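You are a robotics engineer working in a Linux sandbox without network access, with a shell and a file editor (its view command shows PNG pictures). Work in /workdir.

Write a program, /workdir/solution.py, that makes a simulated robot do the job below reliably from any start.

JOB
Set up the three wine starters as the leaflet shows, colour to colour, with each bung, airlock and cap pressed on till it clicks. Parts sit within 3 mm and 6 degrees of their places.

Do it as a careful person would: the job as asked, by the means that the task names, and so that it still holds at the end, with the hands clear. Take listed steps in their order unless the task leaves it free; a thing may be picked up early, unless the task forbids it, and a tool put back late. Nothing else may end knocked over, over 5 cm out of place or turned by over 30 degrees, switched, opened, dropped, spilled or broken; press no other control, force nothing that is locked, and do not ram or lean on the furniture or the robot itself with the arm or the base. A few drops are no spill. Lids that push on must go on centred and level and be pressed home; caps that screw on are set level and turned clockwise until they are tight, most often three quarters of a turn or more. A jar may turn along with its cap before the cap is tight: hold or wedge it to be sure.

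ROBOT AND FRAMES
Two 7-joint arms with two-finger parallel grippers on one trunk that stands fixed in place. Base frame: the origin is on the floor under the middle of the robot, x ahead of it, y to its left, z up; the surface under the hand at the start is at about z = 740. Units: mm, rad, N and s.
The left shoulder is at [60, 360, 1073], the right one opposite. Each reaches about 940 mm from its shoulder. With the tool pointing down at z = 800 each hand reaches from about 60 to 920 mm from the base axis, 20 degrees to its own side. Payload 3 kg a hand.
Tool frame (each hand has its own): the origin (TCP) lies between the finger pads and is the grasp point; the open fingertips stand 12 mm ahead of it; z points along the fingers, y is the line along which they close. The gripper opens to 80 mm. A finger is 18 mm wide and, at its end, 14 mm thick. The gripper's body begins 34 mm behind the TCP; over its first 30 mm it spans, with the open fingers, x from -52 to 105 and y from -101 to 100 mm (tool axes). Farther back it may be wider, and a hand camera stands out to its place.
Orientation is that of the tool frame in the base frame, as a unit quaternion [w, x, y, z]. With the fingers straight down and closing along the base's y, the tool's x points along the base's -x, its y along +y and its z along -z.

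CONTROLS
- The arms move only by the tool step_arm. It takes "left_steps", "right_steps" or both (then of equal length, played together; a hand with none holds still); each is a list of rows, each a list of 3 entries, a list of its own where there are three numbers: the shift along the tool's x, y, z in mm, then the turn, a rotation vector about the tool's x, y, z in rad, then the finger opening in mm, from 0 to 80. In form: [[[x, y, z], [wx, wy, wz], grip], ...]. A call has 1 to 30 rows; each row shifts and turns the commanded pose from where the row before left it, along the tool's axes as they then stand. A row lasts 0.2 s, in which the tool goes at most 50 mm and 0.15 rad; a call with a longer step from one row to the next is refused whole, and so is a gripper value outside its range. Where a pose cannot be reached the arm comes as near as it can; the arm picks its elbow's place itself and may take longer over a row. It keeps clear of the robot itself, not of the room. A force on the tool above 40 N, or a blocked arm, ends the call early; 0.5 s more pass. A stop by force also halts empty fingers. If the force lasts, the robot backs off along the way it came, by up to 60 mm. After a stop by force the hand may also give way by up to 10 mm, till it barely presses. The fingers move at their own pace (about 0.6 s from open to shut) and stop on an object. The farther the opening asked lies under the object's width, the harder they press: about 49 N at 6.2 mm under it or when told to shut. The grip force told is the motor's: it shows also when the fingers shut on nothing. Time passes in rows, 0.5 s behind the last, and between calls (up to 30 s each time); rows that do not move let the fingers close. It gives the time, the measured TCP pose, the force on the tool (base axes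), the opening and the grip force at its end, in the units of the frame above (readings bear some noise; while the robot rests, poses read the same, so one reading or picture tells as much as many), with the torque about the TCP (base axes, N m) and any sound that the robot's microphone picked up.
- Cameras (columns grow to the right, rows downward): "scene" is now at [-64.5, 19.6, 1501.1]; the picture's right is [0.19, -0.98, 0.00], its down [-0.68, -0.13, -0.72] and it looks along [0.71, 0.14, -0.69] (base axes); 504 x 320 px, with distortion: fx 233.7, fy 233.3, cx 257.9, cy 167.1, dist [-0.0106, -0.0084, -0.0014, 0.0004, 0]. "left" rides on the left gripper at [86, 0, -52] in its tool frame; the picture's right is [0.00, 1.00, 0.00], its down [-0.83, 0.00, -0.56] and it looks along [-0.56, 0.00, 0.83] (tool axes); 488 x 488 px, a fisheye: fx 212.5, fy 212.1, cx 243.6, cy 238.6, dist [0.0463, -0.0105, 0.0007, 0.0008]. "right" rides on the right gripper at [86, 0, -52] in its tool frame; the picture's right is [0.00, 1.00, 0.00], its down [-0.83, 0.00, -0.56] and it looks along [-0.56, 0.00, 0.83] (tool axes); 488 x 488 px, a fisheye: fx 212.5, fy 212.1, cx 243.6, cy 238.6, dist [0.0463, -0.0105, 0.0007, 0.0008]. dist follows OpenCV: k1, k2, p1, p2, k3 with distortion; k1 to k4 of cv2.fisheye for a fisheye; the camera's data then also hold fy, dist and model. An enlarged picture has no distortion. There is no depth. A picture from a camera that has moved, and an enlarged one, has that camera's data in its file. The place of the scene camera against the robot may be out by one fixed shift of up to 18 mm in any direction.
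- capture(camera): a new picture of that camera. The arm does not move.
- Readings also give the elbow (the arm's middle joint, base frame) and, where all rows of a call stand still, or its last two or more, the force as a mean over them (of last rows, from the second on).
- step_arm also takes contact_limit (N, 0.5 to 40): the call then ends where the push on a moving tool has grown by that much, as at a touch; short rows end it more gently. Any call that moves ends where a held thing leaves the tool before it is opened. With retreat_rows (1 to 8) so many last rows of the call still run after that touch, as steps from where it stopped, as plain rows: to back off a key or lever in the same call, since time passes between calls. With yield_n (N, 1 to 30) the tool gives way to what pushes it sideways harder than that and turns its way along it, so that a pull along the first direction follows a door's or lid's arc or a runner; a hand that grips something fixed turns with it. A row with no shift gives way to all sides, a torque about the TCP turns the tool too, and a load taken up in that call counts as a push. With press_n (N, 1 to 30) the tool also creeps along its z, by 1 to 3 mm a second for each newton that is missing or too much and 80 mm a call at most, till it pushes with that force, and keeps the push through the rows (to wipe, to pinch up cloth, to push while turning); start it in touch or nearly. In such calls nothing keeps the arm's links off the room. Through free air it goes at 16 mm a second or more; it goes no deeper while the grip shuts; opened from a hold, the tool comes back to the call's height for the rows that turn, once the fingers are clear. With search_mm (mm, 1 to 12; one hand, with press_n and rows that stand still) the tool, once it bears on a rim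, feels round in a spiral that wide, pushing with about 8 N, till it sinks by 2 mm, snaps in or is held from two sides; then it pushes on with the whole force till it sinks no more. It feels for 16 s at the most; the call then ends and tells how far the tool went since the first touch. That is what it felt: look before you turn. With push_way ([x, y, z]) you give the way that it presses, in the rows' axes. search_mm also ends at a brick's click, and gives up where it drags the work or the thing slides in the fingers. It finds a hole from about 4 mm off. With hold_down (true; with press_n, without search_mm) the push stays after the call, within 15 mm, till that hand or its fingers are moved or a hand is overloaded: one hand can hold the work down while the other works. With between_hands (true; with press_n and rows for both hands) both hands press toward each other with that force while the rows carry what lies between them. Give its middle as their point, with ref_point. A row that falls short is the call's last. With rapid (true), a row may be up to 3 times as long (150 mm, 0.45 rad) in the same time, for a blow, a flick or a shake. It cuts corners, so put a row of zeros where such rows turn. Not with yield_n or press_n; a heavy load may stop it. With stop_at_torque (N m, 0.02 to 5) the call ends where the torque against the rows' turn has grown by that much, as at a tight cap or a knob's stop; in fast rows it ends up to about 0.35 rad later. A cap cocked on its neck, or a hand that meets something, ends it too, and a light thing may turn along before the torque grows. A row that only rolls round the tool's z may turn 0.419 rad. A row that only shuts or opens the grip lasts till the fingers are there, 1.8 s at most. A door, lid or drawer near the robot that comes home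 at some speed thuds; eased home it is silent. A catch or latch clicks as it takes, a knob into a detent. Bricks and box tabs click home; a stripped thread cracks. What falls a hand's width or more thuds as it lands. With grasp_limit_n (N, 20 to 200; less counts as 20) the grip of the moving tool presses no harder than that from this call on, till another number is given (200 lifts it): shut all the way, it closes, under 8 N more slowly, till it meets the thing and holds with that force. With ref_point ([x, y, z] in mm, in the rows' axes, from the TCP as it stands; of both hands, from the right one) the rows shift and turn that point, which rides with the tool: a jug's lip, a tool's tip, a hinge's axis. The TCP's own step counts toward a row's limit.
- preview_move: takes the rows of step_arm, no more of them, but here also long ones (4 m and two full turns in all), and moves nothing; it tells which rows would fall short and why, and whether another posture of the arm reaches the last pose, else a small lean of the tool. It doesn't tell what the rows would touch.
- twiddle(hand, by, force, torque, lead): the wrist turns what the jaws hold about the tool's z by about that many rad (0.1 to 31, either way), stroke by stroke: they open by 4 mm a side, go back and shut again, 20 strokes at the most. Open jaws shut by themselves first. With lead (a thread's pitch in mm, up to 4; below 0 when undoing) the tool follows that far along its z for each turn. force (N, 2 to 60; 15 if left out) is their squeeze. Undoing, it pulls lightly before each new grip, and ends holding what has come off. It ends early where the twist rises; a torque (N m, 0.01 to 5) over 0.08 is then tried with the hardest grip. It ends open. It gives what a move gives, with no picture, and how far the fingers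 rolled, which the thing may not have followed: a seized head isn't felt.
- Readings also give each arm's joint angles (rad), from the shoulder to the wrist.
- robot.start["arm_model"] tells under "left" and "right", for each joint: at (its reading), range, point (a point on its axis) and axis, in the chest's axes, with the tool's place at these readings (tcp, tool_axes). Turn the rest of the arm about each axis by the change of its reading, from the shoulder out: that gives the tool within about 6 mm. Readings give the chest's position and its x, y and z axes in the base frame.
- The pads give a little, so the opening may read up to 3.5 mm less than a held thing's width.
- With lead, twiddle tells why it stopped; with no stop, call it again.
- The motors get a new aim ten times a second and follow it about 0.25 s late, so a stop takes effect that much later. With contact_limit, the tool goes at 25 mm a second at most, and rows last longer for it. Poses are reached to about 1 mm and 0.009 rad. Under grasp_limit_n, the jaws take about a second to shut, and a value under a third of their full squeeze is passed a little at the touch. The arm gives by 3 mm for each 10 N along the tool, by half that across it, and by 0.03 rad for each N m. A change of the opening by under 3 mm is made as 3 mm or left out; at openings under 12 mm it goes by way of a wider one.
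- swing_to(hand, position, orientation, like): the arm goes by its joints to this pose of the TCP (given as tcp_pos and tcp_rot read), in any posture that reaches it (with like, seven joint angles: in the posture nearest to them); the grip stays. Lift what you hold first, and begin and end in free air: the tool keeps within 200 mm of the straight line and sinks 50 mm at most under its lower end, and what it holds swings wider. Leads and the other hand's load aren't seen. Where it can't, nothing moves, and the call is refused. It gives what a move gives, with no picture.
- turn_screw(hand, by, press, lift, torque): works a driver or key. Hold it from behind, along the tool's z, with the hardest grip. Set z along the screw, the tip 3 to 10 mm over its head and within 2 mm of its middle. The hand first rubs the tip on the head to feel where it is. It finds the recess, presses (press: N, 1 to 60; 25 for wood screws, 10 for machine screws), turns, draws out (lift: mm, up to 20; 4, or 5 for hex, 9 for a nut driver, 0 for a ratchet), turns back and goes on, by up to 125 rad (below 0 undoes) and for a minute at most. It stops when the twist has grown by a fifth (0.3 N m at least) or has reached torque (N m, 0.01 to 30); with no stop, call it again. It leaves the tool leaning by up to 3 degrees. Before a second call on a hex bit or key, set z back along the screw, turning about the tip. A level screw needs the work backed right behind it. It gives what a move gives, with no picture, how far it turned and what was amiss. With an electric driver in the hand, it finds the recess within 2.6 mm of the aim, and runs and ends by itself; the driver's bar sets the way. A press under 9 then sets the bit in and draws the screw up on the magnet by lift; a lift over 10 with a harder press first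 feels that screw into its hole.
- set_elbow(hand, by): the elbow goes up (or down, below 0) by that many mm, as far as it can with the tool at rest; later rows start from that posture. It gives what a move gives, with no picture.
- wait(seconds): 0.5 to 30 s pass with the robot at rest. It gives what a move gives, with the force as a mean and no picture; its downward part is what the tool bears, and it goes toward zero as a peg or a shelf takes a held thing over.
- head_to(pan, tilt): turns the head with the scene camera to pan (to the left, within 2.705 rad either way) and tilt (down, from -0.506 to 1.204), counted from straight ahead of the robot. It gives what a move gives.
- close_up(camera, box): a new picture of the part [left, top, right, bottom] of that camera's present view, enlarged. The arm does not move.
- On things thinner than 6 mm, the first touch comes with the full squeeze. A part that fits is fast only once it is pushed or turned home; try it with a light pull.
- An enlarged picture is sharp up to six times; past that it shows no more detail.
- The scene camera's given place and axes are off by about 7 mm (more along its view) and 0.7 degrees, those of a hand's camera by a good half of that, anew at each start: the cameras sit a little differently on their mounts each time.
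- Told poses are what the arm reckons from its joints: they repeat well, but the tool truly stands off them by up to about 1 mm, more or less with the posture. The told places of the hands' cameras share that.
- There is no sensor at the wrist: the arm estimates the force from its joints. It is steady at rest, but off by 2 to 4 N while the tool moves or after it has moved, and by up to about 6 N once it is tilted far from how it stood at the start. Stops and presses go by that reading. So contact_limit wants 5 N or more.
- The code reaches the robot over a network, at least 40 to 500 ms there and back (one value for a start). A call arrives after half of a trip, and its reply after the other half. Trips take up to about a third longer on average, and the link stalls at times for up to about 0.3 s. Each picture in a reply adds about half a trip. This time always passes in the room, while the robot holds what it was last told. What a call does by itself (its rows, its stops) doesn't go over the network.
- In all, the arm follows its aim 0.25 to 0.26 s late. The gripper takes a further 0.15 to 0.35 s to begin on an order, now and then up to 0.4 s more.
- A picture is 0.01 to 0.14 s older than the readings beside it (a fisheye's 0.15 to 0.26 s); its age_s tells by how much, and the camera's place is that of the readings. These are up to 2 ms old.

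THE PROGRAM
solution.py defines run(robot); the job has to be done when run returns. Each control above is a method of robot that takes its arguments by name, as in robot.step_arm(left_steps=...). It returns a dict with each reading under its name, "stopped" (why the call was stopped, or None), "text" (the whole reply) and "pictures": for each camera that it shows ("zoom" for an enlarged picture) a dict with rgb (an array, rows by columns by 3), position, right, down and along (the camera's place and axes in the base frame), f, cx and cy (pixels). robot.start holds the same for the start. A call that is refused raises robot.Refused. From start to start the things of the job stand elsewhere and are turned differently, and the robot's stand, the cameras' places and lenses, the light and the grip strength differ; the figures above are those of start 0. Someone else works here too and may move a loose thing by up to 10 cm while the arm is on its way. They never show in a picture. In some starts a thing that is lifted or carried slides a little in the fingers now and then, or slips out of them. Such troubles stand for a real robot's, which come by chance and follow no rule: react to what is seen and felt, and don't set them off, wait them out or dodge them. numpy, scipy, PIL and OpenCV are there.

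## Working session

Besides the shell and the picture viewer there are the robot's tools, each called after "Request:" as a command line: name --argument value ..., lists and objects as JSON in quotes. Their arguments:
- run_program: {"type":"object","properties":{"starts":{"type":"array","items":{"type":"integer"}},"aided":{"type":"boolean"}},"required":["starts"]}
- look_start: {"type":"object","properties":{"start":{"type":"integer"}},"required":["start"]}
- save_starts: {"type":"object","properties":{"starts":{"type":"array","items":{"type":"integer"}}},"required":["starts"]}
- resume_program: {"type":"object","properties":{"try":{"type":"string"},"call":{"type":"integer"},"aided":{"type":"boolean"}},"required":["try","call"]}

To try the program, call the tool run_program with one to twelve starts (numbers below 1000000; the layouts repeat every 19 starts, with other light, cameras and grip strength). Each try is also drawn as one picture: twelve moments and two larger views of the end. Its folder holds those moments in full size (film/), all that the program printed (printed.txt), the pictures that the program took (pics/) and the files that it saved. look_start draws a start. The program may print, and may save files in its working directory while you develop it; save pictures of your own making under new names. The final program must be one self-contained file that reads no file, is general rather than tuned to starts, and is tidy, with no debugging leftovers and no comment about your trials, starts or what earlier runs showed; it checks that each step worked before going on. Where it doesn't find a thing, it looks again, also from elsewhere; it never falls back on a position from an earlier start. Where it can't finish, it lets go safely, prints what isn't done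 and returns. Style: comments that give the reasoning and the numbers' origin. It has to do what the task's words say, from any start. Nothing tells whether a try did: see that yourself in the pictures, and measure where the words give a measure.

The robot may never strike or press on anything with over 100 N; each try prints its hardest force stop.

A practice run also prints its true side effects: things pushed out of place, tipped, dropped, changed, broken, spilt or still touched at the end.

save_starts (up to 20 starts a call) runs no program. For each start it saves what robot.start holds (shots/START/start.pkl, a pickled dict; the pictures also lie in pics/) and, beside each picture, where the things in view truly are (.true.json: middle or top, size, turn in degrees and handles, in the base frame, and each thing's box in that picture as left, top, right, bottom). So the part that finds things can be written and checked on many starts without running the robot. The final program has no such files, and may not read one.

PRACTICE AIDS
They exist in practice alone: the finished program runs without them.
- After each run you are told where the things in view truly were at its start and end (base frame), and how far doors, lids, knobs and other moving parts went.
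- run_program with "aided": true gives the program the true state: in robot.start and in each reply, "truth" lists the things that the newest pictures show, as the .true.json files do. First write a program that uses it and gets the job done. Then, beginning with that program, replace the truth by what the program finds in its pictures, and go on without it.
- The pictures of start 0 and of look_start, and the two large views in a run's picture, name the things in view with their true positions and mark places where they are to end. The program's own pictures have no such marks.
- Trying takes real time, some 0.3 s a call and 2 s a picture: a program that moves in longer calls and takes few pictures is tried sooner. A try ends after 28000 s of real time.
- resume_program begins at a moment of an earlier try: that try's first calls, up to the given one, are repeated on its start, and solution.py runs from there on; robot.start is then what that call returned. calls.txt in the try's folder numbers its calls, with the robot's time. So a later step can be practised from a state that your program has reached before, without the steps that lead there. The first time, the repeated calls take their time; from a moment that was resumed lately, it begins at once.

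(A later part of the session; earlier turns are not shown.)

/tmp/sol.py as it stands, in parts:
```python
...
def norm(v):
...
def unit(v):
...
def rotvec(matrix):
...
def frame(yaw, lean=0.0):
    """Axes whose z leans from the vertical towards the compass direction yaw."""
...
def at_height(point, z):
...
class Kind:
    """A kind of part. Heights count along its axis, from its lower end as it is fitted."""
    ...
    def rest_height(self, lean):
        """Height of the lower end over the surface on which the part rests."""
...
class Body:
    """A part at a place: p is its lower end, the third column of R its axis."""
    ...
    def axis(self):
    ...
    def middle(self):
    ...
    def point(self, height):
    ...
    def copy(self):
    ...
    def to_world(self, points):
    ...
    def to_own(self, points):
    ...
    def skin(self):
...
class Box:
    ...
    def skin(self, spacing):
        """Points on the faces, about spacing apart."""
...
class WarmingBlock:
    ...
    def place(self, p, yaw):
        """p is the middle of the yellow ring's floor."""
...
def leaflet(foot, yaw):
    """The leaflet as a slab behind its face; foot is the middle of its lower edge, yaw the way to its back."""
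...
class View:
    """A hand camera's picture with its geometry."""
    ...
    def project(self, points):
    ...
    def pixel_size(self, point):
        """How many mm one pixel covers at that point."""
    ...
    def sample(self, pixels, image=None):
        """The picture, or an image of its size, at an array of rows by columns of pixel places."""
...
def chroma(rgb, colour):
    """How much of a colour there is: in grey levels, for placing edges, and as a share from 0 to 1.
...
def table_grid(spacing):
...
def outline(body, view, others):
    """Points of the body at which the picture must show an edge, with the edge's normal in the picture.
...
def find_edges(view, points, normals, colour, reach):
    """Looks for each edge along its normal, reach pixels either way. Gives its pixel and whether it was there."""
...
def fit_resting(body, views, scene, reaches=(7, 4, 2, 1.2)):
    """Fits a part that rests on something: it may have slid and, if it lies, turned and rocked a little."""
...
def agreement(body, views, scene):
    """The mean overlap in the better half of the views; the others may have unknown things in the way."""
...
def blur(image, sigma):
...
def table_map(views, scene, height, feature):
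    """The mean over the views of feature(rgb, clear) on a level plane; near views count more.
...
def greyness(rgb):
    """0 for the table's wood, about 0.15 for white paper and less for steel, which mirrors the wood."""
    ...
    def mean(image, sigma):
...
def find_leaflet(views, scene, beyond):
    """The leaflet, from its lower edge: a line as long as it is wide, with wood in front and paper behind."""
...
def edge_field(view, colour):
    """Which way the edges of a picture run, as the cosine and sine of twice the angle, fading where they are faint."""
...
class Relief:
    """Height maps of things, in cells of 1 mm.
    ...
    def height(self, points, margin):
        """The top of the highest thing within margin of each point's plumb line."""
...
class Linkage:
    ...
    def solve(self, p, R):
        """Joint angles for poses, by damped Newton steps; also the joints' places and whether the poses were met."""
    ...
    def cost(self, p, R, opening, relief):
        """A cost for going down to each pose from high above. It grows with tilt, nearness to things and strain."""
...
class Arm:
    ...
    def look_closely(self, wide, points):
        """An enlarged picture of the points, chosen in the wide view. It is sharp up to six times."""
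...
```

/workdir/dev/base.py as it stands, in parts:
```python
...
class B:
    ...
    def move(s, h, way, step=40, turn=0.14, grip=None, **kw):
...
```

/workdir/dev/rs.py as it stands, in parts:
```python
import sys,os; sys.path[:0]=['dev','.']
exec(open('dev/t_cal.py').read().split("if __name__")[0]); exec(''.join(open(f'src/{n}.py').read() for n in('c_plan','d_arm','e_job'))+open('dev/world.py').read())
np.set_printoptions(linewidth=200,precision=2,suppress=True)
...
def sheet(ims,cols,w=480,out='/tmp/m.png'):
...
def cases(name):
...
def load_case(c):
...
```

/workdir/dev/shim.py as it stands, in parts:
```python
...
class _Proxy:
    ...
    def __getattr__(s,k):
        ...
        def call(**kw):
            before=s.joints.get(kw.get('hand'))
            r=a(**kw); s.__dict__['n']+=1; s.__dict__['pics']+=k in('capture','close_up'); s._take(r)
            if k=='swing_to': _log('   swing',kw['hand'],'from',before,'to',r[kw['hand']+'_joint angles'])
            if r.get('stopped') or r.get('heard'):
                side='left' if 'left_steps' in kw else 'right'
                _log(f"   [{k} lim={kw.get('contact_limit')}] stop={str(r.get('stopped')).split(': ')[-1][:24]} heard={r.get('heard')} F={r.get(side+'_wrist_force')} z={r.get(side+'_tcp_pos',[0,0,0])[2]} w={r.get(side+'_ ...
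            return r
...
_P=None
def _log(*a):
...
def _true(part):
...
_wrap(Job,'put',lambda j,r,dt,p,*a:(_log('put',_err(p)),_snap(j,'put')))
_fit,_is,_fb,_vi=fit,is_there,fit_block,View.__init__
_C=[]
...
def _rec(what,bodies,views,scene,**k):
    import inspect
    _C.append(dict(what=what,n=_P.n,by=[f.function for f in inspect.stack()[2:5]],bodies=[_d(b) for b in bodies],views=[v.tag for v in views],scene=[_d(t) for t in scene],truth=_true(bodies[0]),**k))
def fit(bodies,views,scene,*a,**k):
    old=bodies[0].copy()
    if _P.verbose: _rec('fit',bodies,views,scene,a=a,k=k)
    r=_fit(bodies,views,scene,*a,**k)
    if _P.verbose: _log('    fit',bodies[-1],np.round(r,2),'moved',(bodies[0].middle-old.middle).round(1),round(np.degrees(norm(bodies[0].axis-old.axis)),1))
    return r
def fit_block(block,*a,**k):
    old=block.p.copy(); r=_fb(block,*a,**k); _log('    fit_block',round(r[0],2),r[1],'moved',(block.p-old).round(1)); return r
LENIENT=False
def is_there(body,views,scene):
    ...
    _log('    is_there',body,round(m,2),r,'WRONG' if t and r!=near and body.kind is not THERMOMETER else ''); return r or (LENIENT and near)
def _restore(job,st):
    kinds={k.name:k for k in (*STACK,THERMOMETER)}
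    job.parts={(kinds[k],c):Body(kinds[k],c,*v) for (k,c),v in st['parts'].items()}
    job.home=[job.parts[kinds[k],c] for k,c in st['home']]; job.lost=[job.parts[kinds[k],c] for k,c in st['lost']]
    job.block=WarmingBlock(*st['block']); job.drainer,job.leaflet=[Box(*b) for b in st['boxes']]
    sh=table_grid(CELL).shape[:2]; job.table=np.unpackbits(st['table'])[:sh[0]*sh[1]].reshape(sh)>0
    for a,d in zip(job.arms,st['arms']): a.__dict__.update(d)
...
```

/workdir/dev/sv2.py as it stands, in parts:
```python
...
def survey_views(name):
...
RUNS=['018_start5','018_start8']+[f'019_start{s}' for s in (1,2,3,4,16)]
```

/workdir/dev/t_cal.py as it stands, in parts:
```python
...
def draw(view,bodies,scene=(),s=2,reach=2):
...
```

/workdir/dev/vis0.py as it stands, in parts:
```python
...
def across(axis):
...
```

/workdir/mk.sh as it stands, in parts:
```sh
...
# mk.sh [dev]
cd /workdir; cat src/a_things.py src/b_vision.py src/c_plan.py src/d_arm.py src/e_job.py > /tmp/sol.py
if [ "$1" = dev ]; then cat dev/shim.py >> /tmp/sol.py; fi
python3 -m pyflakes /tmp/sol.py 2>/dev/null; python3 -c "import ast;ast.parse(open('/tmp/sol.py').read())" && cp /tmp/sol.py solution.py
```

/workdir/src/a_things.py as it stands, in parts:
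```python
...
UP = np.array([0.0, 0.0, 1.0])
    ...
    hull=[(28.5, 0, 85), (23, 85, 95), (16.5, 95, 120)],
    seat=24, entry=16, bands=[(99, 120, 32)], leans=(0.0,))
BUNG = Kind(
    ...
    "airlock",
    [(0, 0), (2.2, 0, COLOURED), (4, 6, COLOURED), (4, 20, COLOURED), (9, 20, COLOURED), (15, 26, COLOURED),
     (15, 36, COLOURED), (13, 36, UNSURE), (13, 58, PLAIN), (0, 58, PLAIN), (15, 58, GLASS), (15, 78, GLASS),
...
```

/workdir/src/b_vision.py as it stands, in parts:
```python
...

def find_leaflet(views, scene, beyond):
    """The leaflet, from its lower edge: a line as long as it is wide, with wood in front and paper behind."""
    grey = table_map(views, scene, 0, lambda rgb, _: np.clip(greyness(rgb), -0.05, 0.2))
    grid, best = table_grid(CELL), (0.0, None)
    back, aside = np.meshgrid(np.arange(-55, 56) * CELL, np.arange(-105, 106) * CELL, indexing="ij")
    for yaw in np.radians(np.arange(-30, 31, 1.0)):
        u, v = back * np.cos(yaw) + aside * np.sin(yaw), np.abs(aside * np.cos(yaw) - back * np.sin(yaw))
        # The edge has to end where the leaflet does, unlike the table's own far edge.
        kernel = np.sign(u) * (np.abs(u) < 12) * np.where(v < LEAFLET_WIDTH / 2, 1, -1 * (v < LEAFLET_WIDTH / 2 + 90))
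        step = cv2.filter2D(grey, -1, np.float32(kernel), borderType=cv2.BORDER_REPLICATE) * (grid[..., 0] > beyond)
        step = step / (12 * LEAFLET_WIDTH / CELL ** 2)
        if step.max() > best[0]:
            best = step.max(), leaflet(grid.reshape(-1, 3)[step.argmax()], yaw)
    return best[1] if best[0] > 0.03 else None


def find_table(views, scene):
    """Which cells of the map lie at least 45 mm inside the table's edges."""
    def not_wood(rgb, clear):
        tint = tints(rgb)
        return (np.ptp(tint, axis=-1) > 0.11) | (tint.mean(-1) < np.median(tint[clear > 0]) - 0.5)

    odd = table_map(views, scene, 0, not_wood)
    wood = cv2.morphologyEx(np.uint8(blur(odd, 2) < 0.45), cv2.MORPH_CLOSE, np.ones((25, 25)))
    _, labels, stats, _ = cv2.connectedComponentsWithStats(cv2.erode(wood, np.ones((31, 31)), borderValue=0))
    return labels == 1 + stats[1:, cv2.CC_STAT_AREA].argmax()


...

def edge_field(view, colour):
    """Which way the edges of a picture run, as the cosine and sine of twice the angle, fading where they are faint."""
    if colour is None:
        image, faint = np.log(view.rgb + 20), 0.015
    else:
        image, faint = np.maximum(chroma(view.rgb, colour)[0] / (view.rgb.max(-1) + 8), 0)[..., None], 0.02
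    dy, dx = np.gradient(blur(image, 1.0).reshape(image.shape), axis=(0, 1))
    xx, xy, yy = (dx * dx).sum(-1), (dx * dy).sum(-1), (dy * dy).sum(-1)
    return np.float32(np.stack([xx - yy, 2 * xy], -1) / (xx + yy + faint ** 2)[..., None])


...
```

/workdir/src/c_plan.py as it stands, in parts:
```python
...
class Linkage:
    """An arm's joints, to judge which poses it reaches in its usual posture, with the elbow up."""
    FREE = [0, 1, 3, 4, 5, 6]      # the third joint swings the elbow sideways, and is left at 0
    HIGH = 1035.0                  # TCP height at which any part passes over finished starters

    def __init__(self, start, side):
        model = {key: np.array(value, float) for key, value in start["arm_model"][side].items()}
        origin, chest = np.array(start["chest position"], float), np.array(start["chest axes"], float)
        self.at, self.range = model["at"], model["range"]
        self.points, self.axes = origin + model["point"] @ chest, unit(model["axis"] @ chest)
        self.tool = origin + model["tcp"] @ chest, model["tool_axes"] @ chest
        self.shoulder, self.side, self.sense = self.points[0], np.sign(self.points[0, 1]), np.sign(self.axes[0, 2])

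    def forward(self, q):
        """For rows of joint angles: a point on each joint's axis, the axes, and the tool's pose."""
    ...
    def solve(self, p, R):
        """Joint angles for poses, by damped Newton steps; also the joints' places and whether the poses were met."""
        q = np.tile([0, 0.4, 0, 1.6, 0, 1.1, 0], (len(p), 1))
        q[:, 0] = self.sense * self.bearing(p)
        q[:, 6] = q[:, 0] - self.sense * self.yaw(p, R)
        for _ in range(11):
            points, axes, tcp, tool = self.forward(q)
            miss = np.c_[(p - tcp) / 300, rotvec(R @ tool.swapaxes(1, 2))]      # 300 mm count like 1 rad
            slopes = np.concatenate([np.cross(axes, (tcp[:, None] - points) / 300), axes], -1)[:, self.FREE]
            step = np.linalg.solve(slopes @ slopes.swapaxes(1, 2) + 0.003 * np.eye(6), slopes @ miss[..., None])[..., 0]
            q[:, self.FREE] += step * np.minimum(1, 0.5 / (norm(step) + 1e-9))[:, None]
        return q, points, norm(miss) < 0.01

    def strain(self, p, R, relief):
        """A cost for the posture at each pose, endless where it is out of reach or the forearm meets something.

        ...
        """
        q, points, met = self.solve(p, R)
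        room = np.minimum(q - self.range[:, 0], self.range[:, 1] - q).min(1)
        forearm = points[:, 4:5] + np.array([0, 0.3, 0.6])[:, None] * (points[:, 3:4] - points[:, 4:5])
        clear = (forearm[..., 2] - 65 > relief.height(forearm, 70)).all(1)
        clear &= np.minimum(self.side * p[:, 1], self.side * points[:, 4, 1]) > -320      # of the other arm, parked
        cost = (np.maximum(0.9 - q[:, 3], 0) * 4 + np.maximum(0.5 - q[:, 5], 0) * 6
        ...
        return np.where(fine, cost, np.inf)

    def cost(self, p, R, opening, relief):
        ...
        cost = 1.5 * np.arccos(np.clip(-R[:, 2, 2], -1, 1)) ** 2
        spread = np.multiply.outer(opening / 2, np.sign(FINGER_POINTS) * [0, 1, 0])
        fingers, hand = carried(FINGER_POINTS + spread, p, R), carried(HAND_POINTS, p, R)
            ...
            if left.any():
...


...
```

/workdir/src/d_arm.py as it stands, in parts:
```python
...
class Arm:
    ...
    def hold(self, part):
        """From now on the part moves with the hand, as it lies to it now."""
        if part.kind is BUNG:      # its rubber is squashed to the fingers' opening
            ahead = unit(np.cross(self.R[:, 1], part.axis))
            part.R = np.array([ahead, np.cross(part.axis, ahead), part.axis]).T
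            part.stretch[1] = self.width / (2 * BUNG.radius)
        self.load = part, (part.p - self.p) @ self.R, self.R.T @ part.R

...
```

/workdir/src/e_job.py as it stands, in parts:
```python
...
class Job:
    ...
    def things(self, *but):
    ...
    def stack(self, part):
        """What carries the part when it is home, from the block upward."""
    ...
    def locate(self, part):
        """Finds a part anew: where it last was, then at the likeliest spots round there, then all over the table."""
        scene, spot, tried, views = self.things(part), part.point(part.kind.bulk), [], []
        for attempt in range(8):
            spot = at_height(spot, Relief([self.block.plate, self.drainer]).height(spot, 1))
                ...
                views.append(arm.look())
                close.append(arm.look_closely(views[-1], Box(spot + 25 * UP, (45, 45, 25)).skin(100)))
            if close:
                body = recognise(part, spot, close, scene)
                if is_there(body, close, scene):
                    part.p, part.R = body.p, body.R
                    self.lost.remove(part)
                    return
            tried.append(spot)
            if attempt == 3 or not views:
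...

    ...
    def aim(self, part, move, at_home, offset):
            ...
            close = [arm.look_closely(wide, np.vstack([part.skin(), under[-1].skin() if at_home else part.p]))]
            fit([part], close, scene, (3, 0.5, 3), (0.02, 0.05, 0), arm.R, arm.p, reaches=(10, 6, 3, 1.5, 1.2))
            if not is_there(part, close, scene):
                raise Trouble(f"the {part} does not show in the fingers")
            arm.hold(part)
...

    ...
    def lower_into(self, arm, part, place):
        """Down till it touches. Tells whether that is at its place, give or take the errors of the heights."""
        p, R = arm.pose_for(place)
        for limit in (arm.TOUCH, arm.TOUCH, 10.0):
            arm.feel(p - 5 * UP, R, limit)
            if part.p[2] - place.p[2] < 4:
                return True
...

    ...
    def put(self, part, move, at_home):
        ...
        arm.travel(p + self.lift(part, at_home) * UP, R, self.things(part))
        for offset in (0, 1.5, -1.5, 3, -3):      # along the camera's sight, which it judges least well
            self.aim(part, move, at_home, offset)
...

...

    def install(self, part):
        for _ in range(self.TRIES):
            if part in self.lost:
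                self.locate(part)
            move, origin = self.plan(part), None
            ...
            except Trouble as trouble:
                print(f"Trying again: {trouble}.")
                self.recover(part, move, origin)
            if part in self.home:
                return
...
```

View /tmp/m.png

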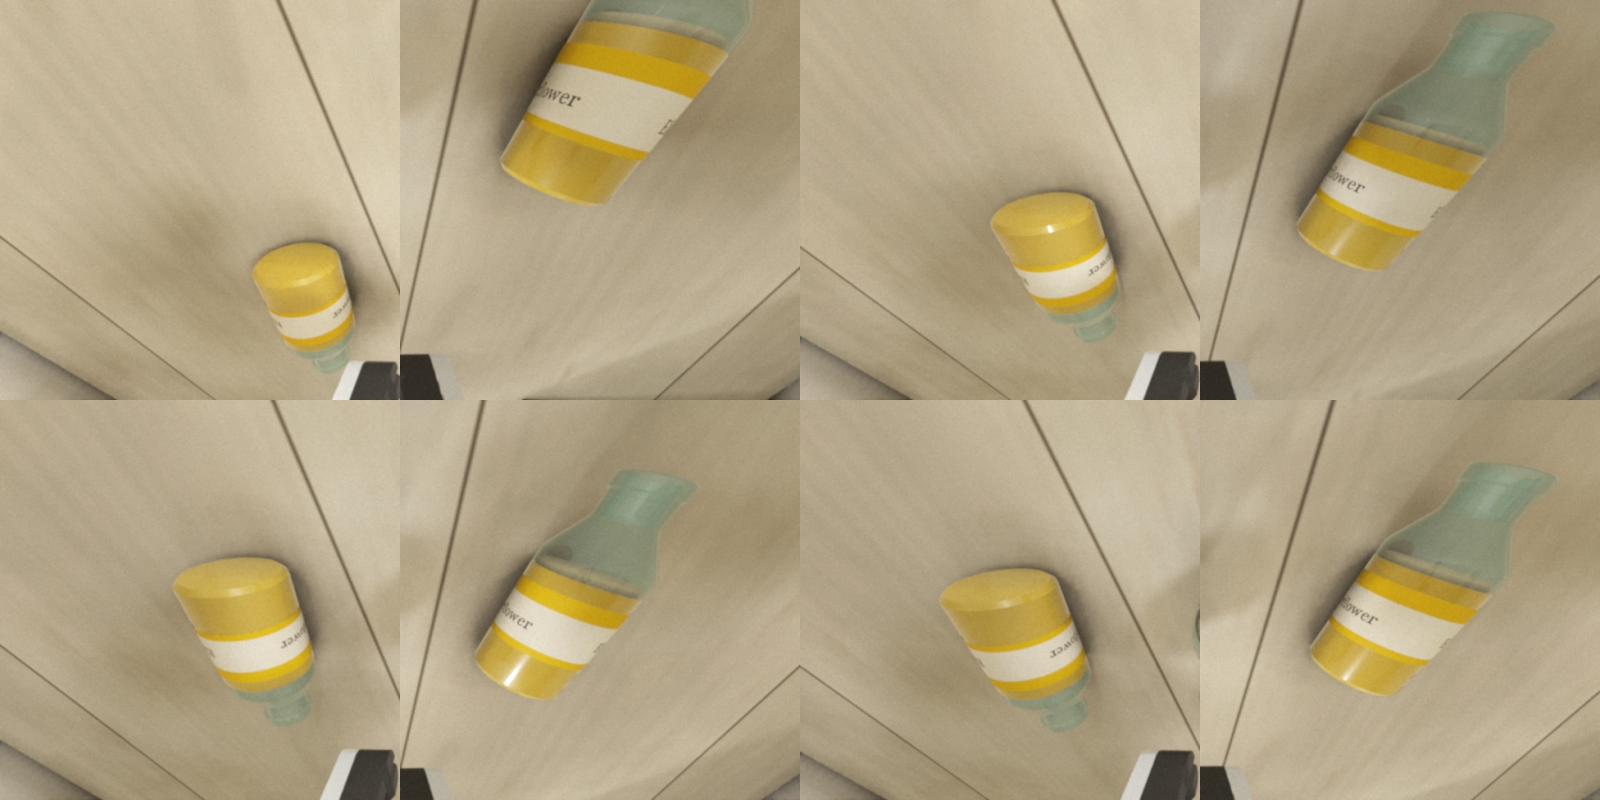

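```bash
cd /workdir; cp -r src /tmp/src_019; python3 - <<'E'
import re
def sub(f,a,b):
    s=open(f).read(); assert s.count(a)==1,(f,a,s.count(a)); open(f,'w').write(s.replace(a,b))
A,B,C,D,E=[f'src/{n}.py' for n in('a_things','b_vision','c_plan','d_arm','e_job')]
sub(A,"bands=[(99, 120, 32)], leans=(0.0,))","bands=[(99, 120, 32)], leans=(0.0, np.pi / 2))")
# leaflet
s=open(B).read(); i=s.index('def find_leaflet'); j=s.index('def find_table')
s=s[:i]+'''def find_leaflet(views, scene, beyond):
    """The leaflet, from its lower edge: a line as long as it is wide, with wood in front and only paper behind."""
    def weighed(image, kernel):
        return cv2.filter2D(image, -1, np.float32(kernel), borderType=cv2.BORDER_REPLICATE)

    grey = table_map(views, scene, 0, lambda rgb, _: np.clip(greyness(rgb), 0, 0.2))
    grid, best, half = table_grid(CELL), (0.0, None), LEAFLET_WIDTH / 2
    taken = np.float32(Relief(scene).height(grid, 1) > TABLE)
    back, aside = np.meshgrid(np.arange(-55, 56) * CELL, np.arange(-105, 106) * CELL, indexing="ij")
    for yaw in np.radians(np.arange(-30, 31, 1.0)):
        u, v = back * np.cos(yaw) + aside * np.sin(yaw), np.abs(aside * np.cos(yaw) - back * np.sin(yaw))
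        # The step is taken over 12 mm, where it has to end with the leaflet, and over 80 mm, which shadows are not.
        kernel = np.sign(u) * ((np.abs(u) < 12) / 12 * np.where(v < half, 1, -1 * (v < half + 90))
                               + (np.abs(u) < 80) / 80 * (v < half))
        empty = (weighed(taken, (u > 20) & (v < half - 20)) < 0.5) & (grid[..., 0] > beyond)
        step = weighed(grey, kernel) * empty * CELL ** 2 / LEAFLET_WIDTH
        if step.max() > best[0]:
            best = step.max(), leaflet(grid.reshape(-1, 3)[step.argmax()], yaw)
    return best[1] if best[0] > 0.06 else None


'''+s[j:]
i=s.index('def edge_field'); 
s=s[:i]+'''def edge_field(view, body):
    """Which way the edges of a picture run, as the cosine and sine of twice the angle, fading where they are faint.

    Glossy paint pales over its last half millimetre, where it mirrors, so finer detail is blurred away.
    """
    if body.colour is None:
        image, faint = np.log(view.rgb + 20), 0.015
    else:
        image, faint = np.maximum(chroma(view.rgb, body.colour)[0] / (view.rgb.max(-1) + 8), 0)[..., None], 0.02
    sigma = max(1.0, 0.5 / view.pixel_size(body.middle))
    dy, dx = np.gradient(sigma * blur(image, sigma).reshape(image.shape), axis=(0, 1))
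    xx, xy, yy = (dx * dx).sum(-1), (dx * dy).sum(-1), (dy * dy).sum(-1)
    return np.float32(np.stack([xx - yy, 2 * xy], -1) / (xx + yy + faint ** 2)[..., None])


def edge_match(body, views, fields, scene, shifts):
    """For each shift of the body: how well the edges seen run along its outline, from 0 (by chance) to 1."""
    total, count = np.zeros(len(shifts)), 40      # an outline that is mostly hidden should not score
    for view, field in zip(views, fields):
        points, normals = outline(body, view, scene)
        if len(points):
            points, (x, y) = points[::len(points) // 120 + 1], normals[::len(points) // 120 + 1].T
            moves = view.project(body.middle + shifts) - view.project(body.middle)
            seen = view.sample(view.project(points) + moves[:, None], field)
            total, count = total + seen[..., 0] @ (x * x - y * y) + seen[..., 1] @ (2 * x * y), count + len(points)
    return total / count


def presence(body, views, scene):
    """How well the body's outline shows where it should: 0.35 to 0.7 if it is there, up to 0.15 if not."""
    return edge_match(body, views, [edge_field(view, body) for view in views], scene, np.zeros((1, 3)))[0]


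def is_gone(body, views, scene):
    """Whether the body does not show although the greater part of its outline is in plain sight."""
    seen, whole = (sum(len(outline(body, view, things)[0]) for view in views) for things in (scene, []))
    return seen > 0.6 * whole and presence(body, views, scene) < 0.18


def recognise(part, spot, views, scene):
    """The part within its own size of a spot, as it waits or resting on the surface there, or None."""
    def shifts(reach):
        steps = np.arange(-reach, reach + 1, 2.0)
        return np.array([(x, y, 0) for x in steps for y in steps])

    kind, guesses = part.kind, []
    fields = [blur(edge_field(view, Body(kind, part.colour, spot)), 1.0 / view.pixel_size(spot)) for view in views]
    poses = [(lean, spot[2] + kind.rest_height(lean)) for lean in kind.leans]
    if kind.found_at:
        poses.append((0.0, TABLE + kind.found_at))
    rounds = shifts(part.size + 10), shifts(6)
    for lean, z in poses:
        for yaw in np.radians(np.arange(0, 360, 10)) if np.sin(lean) > 0.1 else [0.0]:
            body = Body(kind, part.colour, at_height(spot, z), frame(yaw, lean))
            body.p[:2] -= kind.bulk * body.axis[:2]
            for moves in rounds:
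                scores = edge_match(body, views, fields, scene, moves)
                body.p += moves[scores.argmax()]
            guesses.append((scores.max(), body))
    best = [body for _, body in sorted(guesses, key=lambda pair: -pair[0])[:6]]
    for body in best:
        fit_resting(body, views, scene, reaches=(3, 2, 1.2, 1.2))
    # A label's edges look the same either way round; where the colour lies tells the two apart.
    body = max(best, key=lambda b: presence(b, views, scene) + (agreement(b, views, scene) if b.colour else 0))
    return body if presence(body, views, scene) > 0.25 else None
'''
s=s.replace('''def fit_block(block''','''def fit_held(body, views, scene, pivot, across):
    """Fits a part in the fingers, which may have slid down and swung about their closing line, across.

    One camera tells distance only by size, and 0.2 mm on an outline would make 1 mm of it. So the
    fit may move the part along the sight, but that share of the move is taken back.
    """
    axes, local = np.array([unit(pivot - views[0].eye), across, UP]).T, body.to_own(pivot)
    fit([body], views, scene, (3, 2, 4), (0.01, 0.05, 0), axes, pivot, reaches=(10, 6, 3, 1.5, 1.2))
    body.p = body.p - axes[:, 0] * np.linalg.solve(axes, body.to_world(local) - pivot)[0]


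def fit_block(block''')
open(B,'w').write(s)
# arm model
sub(C,'''    HIGH = 1035.0                  # TCP height at which any part passes over finished starters
''','''    HIGH = 1035.0                  # TCP height at which any part passes over finished starters
    # The forearm bends towards the robot's middle. Balls of 55 mm radius hold it: so far aside, so far from the wrist.
    FOREARM = np.array([(0, 0), (40, 0), (75, 0), (65, 70), (45, 140), (10, 210), (0, 290)])
''')
sub(C,'''        self.shoulder, self.side, self.sense = self.points[0], np.sign(self.points[0, 1]), np.sign(self.axes[0, 2])
''','''        self.shoulder, self.side, self.sense = self.points[0], np.sign(self.points[0, 1]), np.sign(self.axes[0, 2])
        self.shunned = []          # poses over which something went wrong
''')
sub(C,'''by damped Newton steps; also the joints' places and whether the poses were met."""''','''by damped Newton steps; also the forearm's balls and whether the poses were met."""''')
sub(C,"        return q, points, norm(miss) < 0.01","        return q, points[:, 4:5] + self.side * (self.FOREARM * [-1, 1]) @ axes[:, [5, 4]], norm(miss) < 0.01")
sub(C,'''        q, points, met = self.solve(p, R)''','''        q, forearm, met = self.solve(p, R)''')
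sub(C,'''        forearm = points[:, 4:5] + np.array([0, 0.3, 0.6])[:, None] * (points[:, 3:4] - points[:, 4:5])
''','')
sub(C,"self.side * points[:, 4, 1]) > -320 ","self.side * forearm[:, 0, 1]) > -320")
sub(C,'''        spread = np.multiply''','''        for place, axes in self.shunned:
            cost[(norm(p[:, :2] - place[:2]) < 25) & (norm(rotvec(axes.T @ R)) < 0.6)] += 1.5
        spread = np.multiply''')
sub(D,'''      # its rubber is squashed to the fingers' opening''','''      # its rubber is squashed between the pads, which give 2 mm''')
sub(D,"part.stretch[1] = self.width / (2 * BUNG.radius)","part.stretch[1] = (self.width + 2) / (2 * BUNG.radius)")
sub(E,'''                close.append(arm.look_closely(views[-1], Box(spot + 25 * UP, (45, 45, 25)).skin(100)))
            if close:
                body = recognise(part, spot, close, scene)
                if is_there(body, close, scene):
                    part.p, part.R = body.p, body.R
                    self.lost.remove(part)
                    return
''','''                close.append(arm.look_closely(views[-1], Box(spot + 25 * UP, (half, half, 25)).skin(200)))
            body = recognise(part, spot, close, scene) if close else None
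            if body:
                part.p, part.R = body.p, body.R
                self.lost.remove(part)
                return
''')
sub(E,'''        scene, spot, tried, views = self.things(part), part.point(part.kind.bulk), [], []
''','''        scene, spot, half, tried, views = self.things(part), part.point(part.kind.bulk), part.size + 25, [], []
''')
sub(E,'''            fit([part], close, scene, (3, 0.5, 3), (0.02, 0.05, 0), arm.R, arm.p, reaches=(10, 6, 3, 1.5, 1.2))
            if not is_there(part, close, scene):
''','''            fit_held(part, close, scene, arm.p, arm.R[:, 1])
            if is_gone(part, close, scene):
''')
sub(E,'''        """Down till it touches. Tells whether that is at its place, give or take the errors of the heights."""
''','''        """Down till it touches. Tells whether that is at its place or, for a part still to be pressed, half way in."""
''')
sub(E,"if part.p[2] - place.p[2] < 4:","if part.p[2] - place.p[2] < (part.kind.entry / 2 if part.kind in CLICKING else 5):")
sub(E,"for offset in (0, 1.5, -1.5, 3, -3): ","for offset in (0, 2, -2, 4, -4):")
sub(E,'''                print(f"Trying again: {trouble}.")
''','''                print(f"Trying again: {trouble}.")
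                move.arm.linkage.shunned.append((move.arm.p, move.arm.R))
''')
sub(E,'''    def install(self, part):
''','''    def install(self, part):
        for arm in self.arms:
            arm.linkage.shunned.clear()
''')
S='dev/shim.py'
sub(S,"_fit,_is,_fb,_vi=fit,is_there,fit_block,View.__init__","_fit,_is,_fb,_vi=fit,presence,fit_block,View.__init__")
s=open(S).read(); i=s.index('LENIENT=False'); j=s.index('def _restore')
s=s[:i]+'''def presence(body,views,scene):
    import inspect
    m=_is(body,views,scene)
    if inspect.stack()[1].function=='<lambda>': return m
    _rec('is',[body],views,scene); _pk.dump(_C,open('cases.pkl','wb'))
    t=_true(body); near=bool(t and _P.n-t['n']<2 and norm(body.middle-t['centre'])<7)
    _log('    is_there',body,round(m,2),'WRONG' if t and (m>0.2)!=near and body.kind is not THERMOMETER else ''); return m
'''+s[j:]
s=s.replace(".split(': ')[-1][:24]",".split('): ')[-1][:44]")
s=s.replace("    if _P.verbose: _rec('fit',bodies,views,scene,a=a,k=k)","    import inspect\n    if inspect.stack()[2].function=='recognise': return _fit(bodies,views,scene,*a,**k)\n    if _P.verbose: _rec('fit',bodies,views,scene,a=a,k=k)")
open(S,'w').write(s)
E
grep -n "is_there\|edge_field" src/*.py
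cat > /tmp/a.py <<'E'
exec(open('dev/sv2.py').read())
for r in RUNS:
    j,V=survey_views(r); scene=j.things(j.leaflet,j.parts[THERMOMETER,None]); t=time.time()
    l=find_leaflet(V,scene,j.block.p[0]); print(r,l.middle.round(),round(time.time()-t,1),end='; ')
print()
for r in ('019_start16','018_start5','019_start8'):
  k=0
  for c in cases(r):
    if c['what']=='is' and c['by'][0]=='locate' and k<4:
        k+=1
        B,V,S=load_case(c); t=time.time(); b=recognise(B[0],at_height(B[0].point(B[0].kind.bulk),740),V,S)
        print(r,c['n'],B[0],b and (b.middle.round(),round(b.lean,2),round(np.degrees(b.yaw)),round(presence(b,V,S),2),b.colour and round(agreement(b,V,S),2)),c['truth']['centre'],c['truth']['yaw'],round(time.time()-t,1))
        if b and b.kind is BOTTLE and b.lean>1:
            f=b.copy(); f.R=frame(b.yaw+np.pi,b.lean); f.p=b.point(41.5)-41.5*f.axis; fit_resting(f,V,S); print('   flipped',round(presence(f,V,S),2),round(agreement(f,V,S),2))
E
python3 /tmp/a.py
```

```text
src/b_vision.py:496:def edge_field(view, body):
src/b_vision.py:526:    return edge_match(body, views, [edge_field(view, body) for view in views], scene, np.zeros((1, 3)))[0]
src/b_vision.py:542:    fields = [blur(edge_field(view, Body(kind, part.colour, spot)), 1.0 / view.pixel_size(spot)) for view in views]
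018_start5 [864.  71. 863.] 1.4; 018_start8 [900. 114. 863.] 1.3; 019_start1 [945. -26. 863.] 1.3; 019_start2 [876.  70. 863.] 1.2; 019_start3 [902.  67. 863.] 1.3; 019_start4 [900. 172. 863.] 1.3; 019_start16 [ 942. -201.  863.] 1.3; 
019_start16 72 yellow bottle (array([792., 352., 768.]), 1.58, 77, np.float64(0.49), 0.63) [792.0, 351.0, 767.0] 163.0 2.0
   flipped 0.44 0.32
019_start16 80 yellow bottle (array([789., 353., 768.]), 1.58, 76, np.float64(0.38), 0.58) [792.0, 351.0, 767.0] 163.0 2.1
   flipped 0.42 0.35
019_start16 88 yellow bottle (array([792., 353., 768.]), 1.59, 78, np.float64(0.47), 0.65) [792.0, 351.0, 767.0] 163.0 2.1
   flipped 0.46 0.39
019_start16 96 yellow bottle (array([792., 353., 768.]), 1.58, 79, np.float64(0.49), 0.66) [792.0, 351.0, 767.0] 163.0 2.1
   flipped 0.44 0.36
018_start5 277 thermometer (array([ 537., -250.,  764.]), 3.14, 0, np.float64(0.53), None) [537.0, -252.0, 764.0] -89.0 1.7
018_start5 314 thermometer (array([657., -30., 760.]), 1.66, 89, np.float64(0.33), None) [657.0, -28.0, 758.0] -2.0 1.7
019_start8 95 blue bottle (array([463., 512., 800.]), 0.0, 0, np.float64(0.4), 0.64) [463.0, 511.0, 800.0] 178.0 2.2
019_start8 337 blue cap (array([659., 407., 748.]), 0.0, 0, np.float64(0.78), 0.8) [659.0, 405.0, 748.0] -83.0 1.2
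019_start8 354 blue cap (array([659., 407., 748.]), 0.0, 0, np.float64(0.77), 0.8) [659.0, 405.0, 748.0] -83.0 1.2
019_start8 371 blue cap (array([659., 407., 748.]), 0.0, 0, np.float64(0.77), 0.79) [659.0, 405.0, 748.0] -83.0 1.2
```

```bash
cd /workdir; cat > /tmp/a.py <<'E'
exec(open('dev/sv2.py').read())
from collections import defaultdict
res=defaultdict(list)
for r in RUNS:
    if r.endswith('t4'): continue
    done=set()
    for c in cases(r):
        if c['what']=='fit' and c['by'][0]=='aim' and len(c['bodies'])==1 and c['truth']:
            key=c['bodies'][0][:2]
            if key in done: continue
            done.add(key)
            B,V,S=load_case(c); b=B[0]; R,p=c['a'][2],c['a'][3]
            if b.kind is BUNG: b.stretch[1]+=2/35.4
            m0,a0=b.middle.copy(),b.axis.copy()
            fit_held(b,V,S,p,R[:,1]); ah=unit(at_height(-R[:,0],0)); F=np.array([ah,R[:,1],UP]).T
            res[b.kind.name].append([*((b.middle-m0)@F),np.degrees((b.axis-a0)@ah),np.degrees((b.axis-a0)@R[:,1]),*((b.middle-c['truth']['centre'])@F),presence(b,V,S)])
for k,v in res.items():
    v=np.array(v); print(k,len(v),'\n  mean',v.mean(0),'\n  sd  ',v.std(0),'\n  max ',np.abs(v).max(0),v[:,-1].min())
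E
python3 /tmp/a.py
```

```text
bottle 16 
  mean [-0.18  0.33 -0.38  0.19 -0.02 -0.21  0.14 -0.38  0.51] 
  sd   [0.32 1.04 0.61 0.34 0.09 1.47 1.06 0.67 0.06] 
  max  [0.74 2.1  2.24 0.79 0.23 3.39 1.97 2.4  0.63] 0.3700750846722122
bung 15 
  mean [ 0.49  0.4  -0.78 -1.7   0.01 -0.43  0.12 -0.76  0.58] 
  sd   [0.4  1.1  1.14 1.4  0.02 2.14 0.88 1.39 0.03] 
  max  [0.83 2.16 3.19 2.9  0.04 5.43 2.13 3.11 0.63] 0.5195828227198791
airlock 15 
  mean [-0.62  0.38 -0.09  1.7   0.03 -0.31  0.06 -0.22  0.49] 
  sd   [0.12 0.96 0.58 0.33 0.11 0.82 1.21 0.55 0.04] 
  max  [0.78 2.01 1.1  2.22 0.22 1.65 1.89 1.07 0.55] 0.3935524590543592
cap 12 
  mean [-0.01  0.68 -0.68  0.07 -0.02 -0.15  0.12 -0.83  0.57] 
  sd   [0.04 1.22 0.54 0.35 0.03 1.71 0.93 0.67 0.05] 
  max  [0.11 2.07 1.79 0.92 0.07 3.24 1.51 2.26 0.63] 0.47819358383334637
thermometer 1 
  mean [ 0.    0.92 -0.35  0.02 -0.   -0.01  0.16 -0.76  0.3 ] 
  sd   [0. 0. 0. 0. 0. 0. 0. 0. 0.] 
  max  [0.   0.92 0.35 0.02 0.   0.01 0.16 0.76 0.3 ] 0.29534577033648773
```

```bash
cd /workdir; cat > /tmp/a.py <<'E'
exec(open('dev/sv2.py').read())
out=[]
for r in RUNS[:5]:
    done=set()
    for c in cases(r):
        if c['what']=='fit' and c['by'][0]=='aim' and len(c['bodies'])==1 and c['truth'] and c['bodies'][0][0]=='airlock':
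            key=c['bodies'][0][:2]
            if key in done: continue
            done.add(key)
            B,V,S=load_case(c); b=B[0]; R,p=c['a'][2],c['a'][3]
            fit([b],V,S,(0,2,0),(0,0,0),R,p)
            im=draw(V[0],B,S,s=3,reach=4); q=V[0].project(b.point(22))*3; h=int(30/V[0].pixel_size(b.middle)*3)
            im=cv2.copyMakeBorder(im,h,h,h,h,0); out.append(im[int(q[1]):int(q[1])+2*h,int(q[0]):int(q[0])+2*h]); print(r,b,round(np.degrees(np.arccos(unit(V[0].eye-b.point(20))[2]))),end='; ')
sheet(out[::2][:8],4,450)
E
python3 /tmp/a.py
```

```text
018_start5 red airlock 43; 018_start5 yellow airlock 43; 018_start5 blue airlock 42; 018_start8 red airlock 42; 018_start8 yellow airlock 42; 018_start8 blue airlock 42; 019_start1 red airlock 48; 019_start1 yellow airlock 48; 019_start1 blue airlock 44; 019_start2 red airlock 44; 019_start2 yellow airlock 43; 019_start2 blue airlock 43; 019_start3 red airlock 46; 019_start3 yellow airlock 45; 019_start3 blue airlock 41; 
```

View /tmp/m.png

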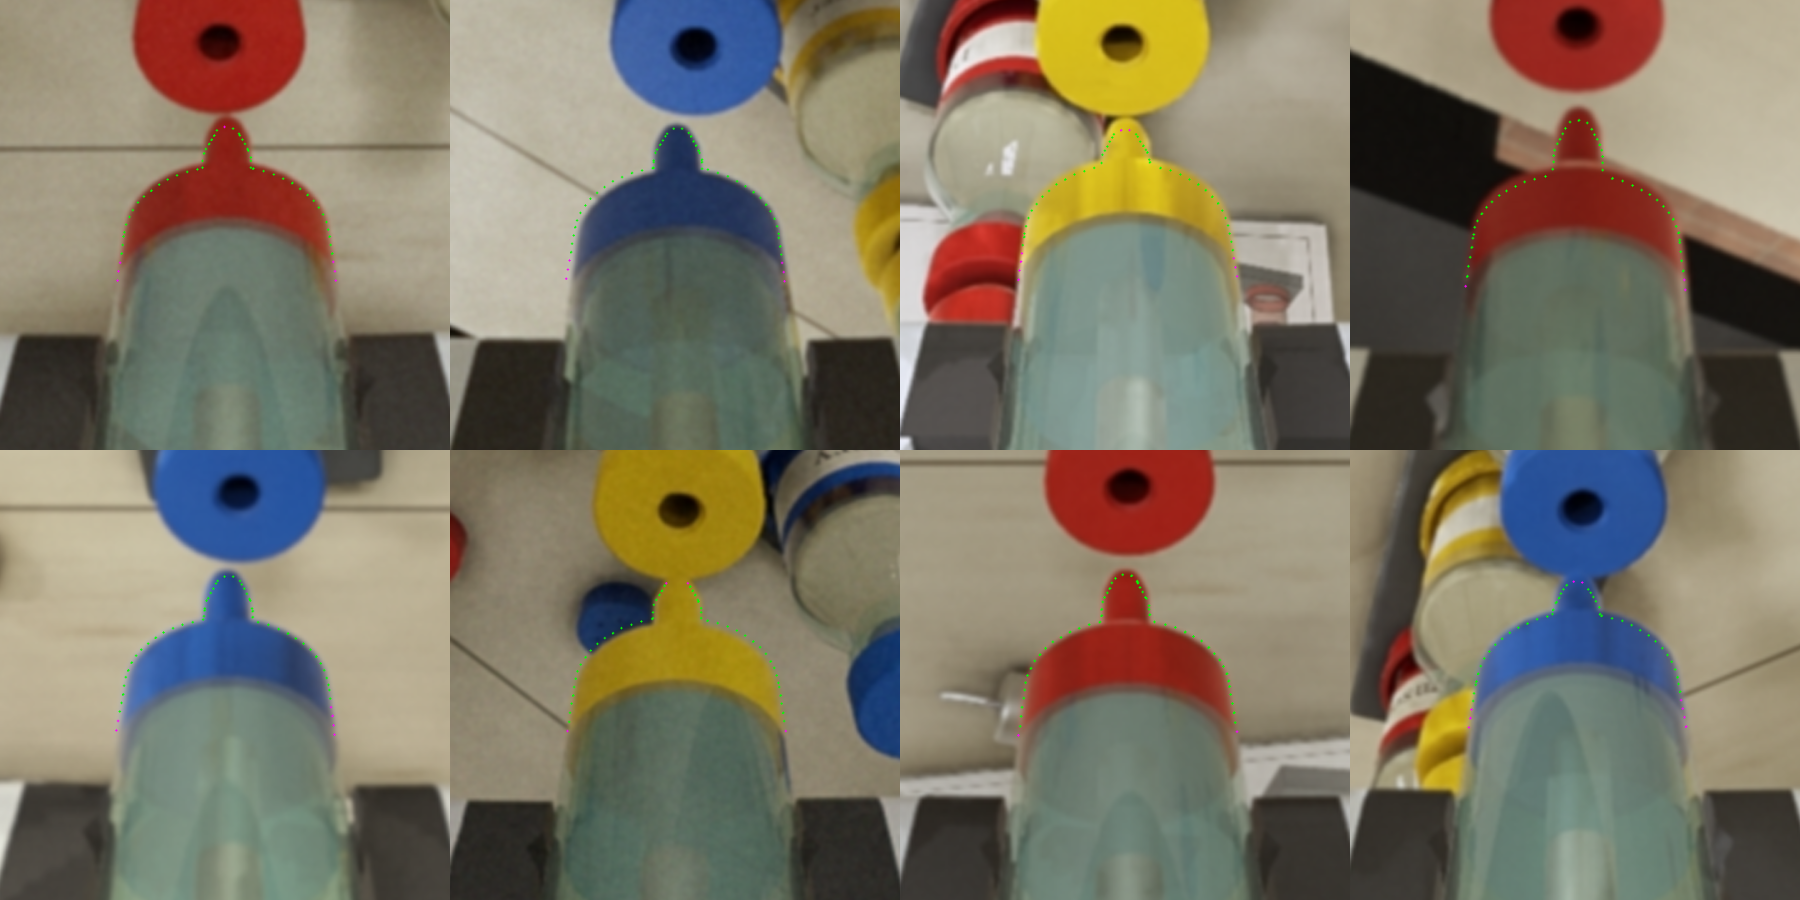

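```bash
cd /workdir; cat > /tmp/a.py <<'E'
exec(open('dev/sv2.py').read())
from scipy.optimize import least_squares
def collect(kind):
    L=[]
    for r in RUNS:
        if r.endswith('t4'): continue
        done=set()
        for c in cases(r):
            if c['what']=='fit' and c['by'][0]=='aim' and len(c['bodies'])==1 and c['bodies'][0][0]==kind and c['bodies'][0][:2] not in done:
                done.add(c['bodies'][0][:2]); B,V,S=load_case(c); L.append((B[0],V,S,c['a'][2],c['a'][3],B[0].stretch.copy()))
    return L
def resid(b,V,S):
    P,N=outline(b,V[0],S); q,ok=find_edges(V[0],P,N,b.colour,2/V[0].pixel_size(b.middle))
    return b.to_own(P[ok]),((q-V[0].project(P))*N).sum(1)[ok]*V[0].pixel_size(b.middle)
def cost(L,setup):
    tot=[];tilt=[];dz=[]
    for b0,V,S,R,p,st in L:
        b=b0.copy(); b.stretch=st.copy(); setup(b)
        fit([b],V,S,(0,2,3),(0,0,0),np.array([R[:,0],R[:,1],UP]).T,p,reaches=(5,2,1.2)); tot.append(np.minimum(resid(b,V,S)[1]**2,1).mean()); dz.append(b.p[2]-b0.p[2])
        b=b0.copy(); b.stretch=st.copy(); setup(b); fit_held(b,V,S,p,R[:,1]); tilt.append(np.degrees((b.axis-b0.axis)@unit(at_height(-R[:,0],0))))
    return f'rms {np.sqrt(np.mean(tot)):.3f} dz {np.median(dz):.2f} tilt {np.mean(tilt):.2f}+-{np.std(tilt):.2f}'
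L=collect('airlock')
for tip,cone,stem,z,rc in [(2.2,6,4,26,15),(3,4,4,26,15),(3,6,4.2,26,15),(3,4,4,27,15),(3,4,4,27,14.7),(3.2,4,4,26.5,14.7),(3,3,4,27,14.5),(2.6,3,4,27,14.7)]:
    K=Kind('airlock',[(0,0),(tip,0,0),(stem,cone,0),(stem,20,0),(9,20,0),(rc,z,0),(rc,36,0)]+AIRLOCK.profile[7:],AIRLOCK.hull)
    def setup(b): b.kind=K
    print(tip,cone,stem,z,rc,cost(L,setup))
L=collect('bung')
for sx,dy in [(1,2),(1,3),(1,4),(1.02,2),(1.02,3),(1.04,2),(1.04,3),(0.98,3)]:
    def setup(b): b.stretch[0]=sx; b.stretch[1]+=dy/35.4
    print(sx,dy,cost(L,setup))
E
python3 /tmp/a.py
```

```text
2.2 6 4 26 15 rms 0.318 dz -0.01 tilt 1.70+-0.33
3 4 4 26 15 rms 0.198 dz 0.04 tilt 0.20+-0.23
3 6 4.2 26 15 rms 0.217 dz 0.05 tilt 0.21+-0.23
3 4 4 27 15 rms 0.206 dz -0.85 tilt -0.61+-0.24
3 4 4 27 14.7 rms 0.249 dz -1.29 tilt -0.94+-0.36
3.2 4 4 26.5 14.7 rms 0.240 dz -0.80 tilt -0.85+-0.35
3 3 4 27 14.5 rms 0.334 dz -1.45 tilt -1.28+-0.43
2.6 3 4 27 14.7 rms 0.242 dz -1.34 tilt -0.62+-0.28
1 2 rms 0.477 dz -0.10 tilt -1.70+-1.40
1 3 rms 0.560 dz -0.16 tilt -1.75+-2.02
1 4 rms 0.615 dz -0.16 tilt -1.21+-2.07
1.02 2 rms 0.499 dz -0.25 tilt -1.14+-1.28
1.02 3 rms 0.576 dz -0.28 tilt -1.77+-1.98
1.04 2 rms 0.550 dz -0.45 tilt -0.35+-1.14
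1.04 3 rms 0.625 dz -0.33 tilt -1.46+-1.90
0.98 3 rms 0.564 dz -0.05 tilt -1.58+-1.92
```

```bash
cd /workdir; sed -i 's/\[(0, 0), (2.2, 0, COLOURED), (4, 6, COLOURED),/[(0, 0), (3, 0, COLOURED), (4, 4, COLOURED),/' src/a_things.py; python3 - <<'E'
s=open('/tmp/a.py').read(); s=s[:s.index("L=collect('airlock')")]
s+='''
L=collect('bung')
for sx,dy in [(1,0),(1,1),(1.02,0),(1.02,1),(1.04,0.5),(1,-1)]:
    def setup(b): b.stretch[0]=sx; b.stretch[1]+=dy/35.4
    print(sx,dy,cost(L,setup))
out=[]
for b,V,S,R,p,st in L[::2]:
    b.stretch[1]+=0.5/35.4; fit([b],V,S,(0,2,3),(0,0,0),np.array([R[:,0],R[:,1],UP]).T,p,reaches=(5,2,1.2))
    im=draw(V[0],[b],S,s=3,reach=4); q=V[0].project(b.point(17))*3; h=int(24/V[0].pixel_size(b.middle)*3)
    im=cv2.copyMakeBorder(im,h,h,h,h,0); out.append(im[int(q[1]):int(q[1])+2*h,int(q[0]):int(q[0])+2*h]); print(round(st[1]*35.4,1),end=' ')
sheet(out[:8],4,450)
'''
open('/tmp/b.py','w').write(s)
E
python3 /tmp/b.py
```

```text
1 0 rms 0.487 dz 0.07 tilt 1.21+-0.55
1 1 rms 0.428 dz -0.01 tilt -0.39+-0.88
1.02 0 rms 0.457 dz -0.12 tilt 1.99+-0.59
1.02 1 rms 0.419 dz -0.13 tilt 0.42+-0.78
1.04 0.5 rms 0.439 dz -0.19 tilt 2.09+-0.65
1 -1 rms 0.641 dz 0.19 tilt 2.61+-0.88
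26.9 26.9 28.4 26.9 27.3 27.3 28.8 29.1 
```

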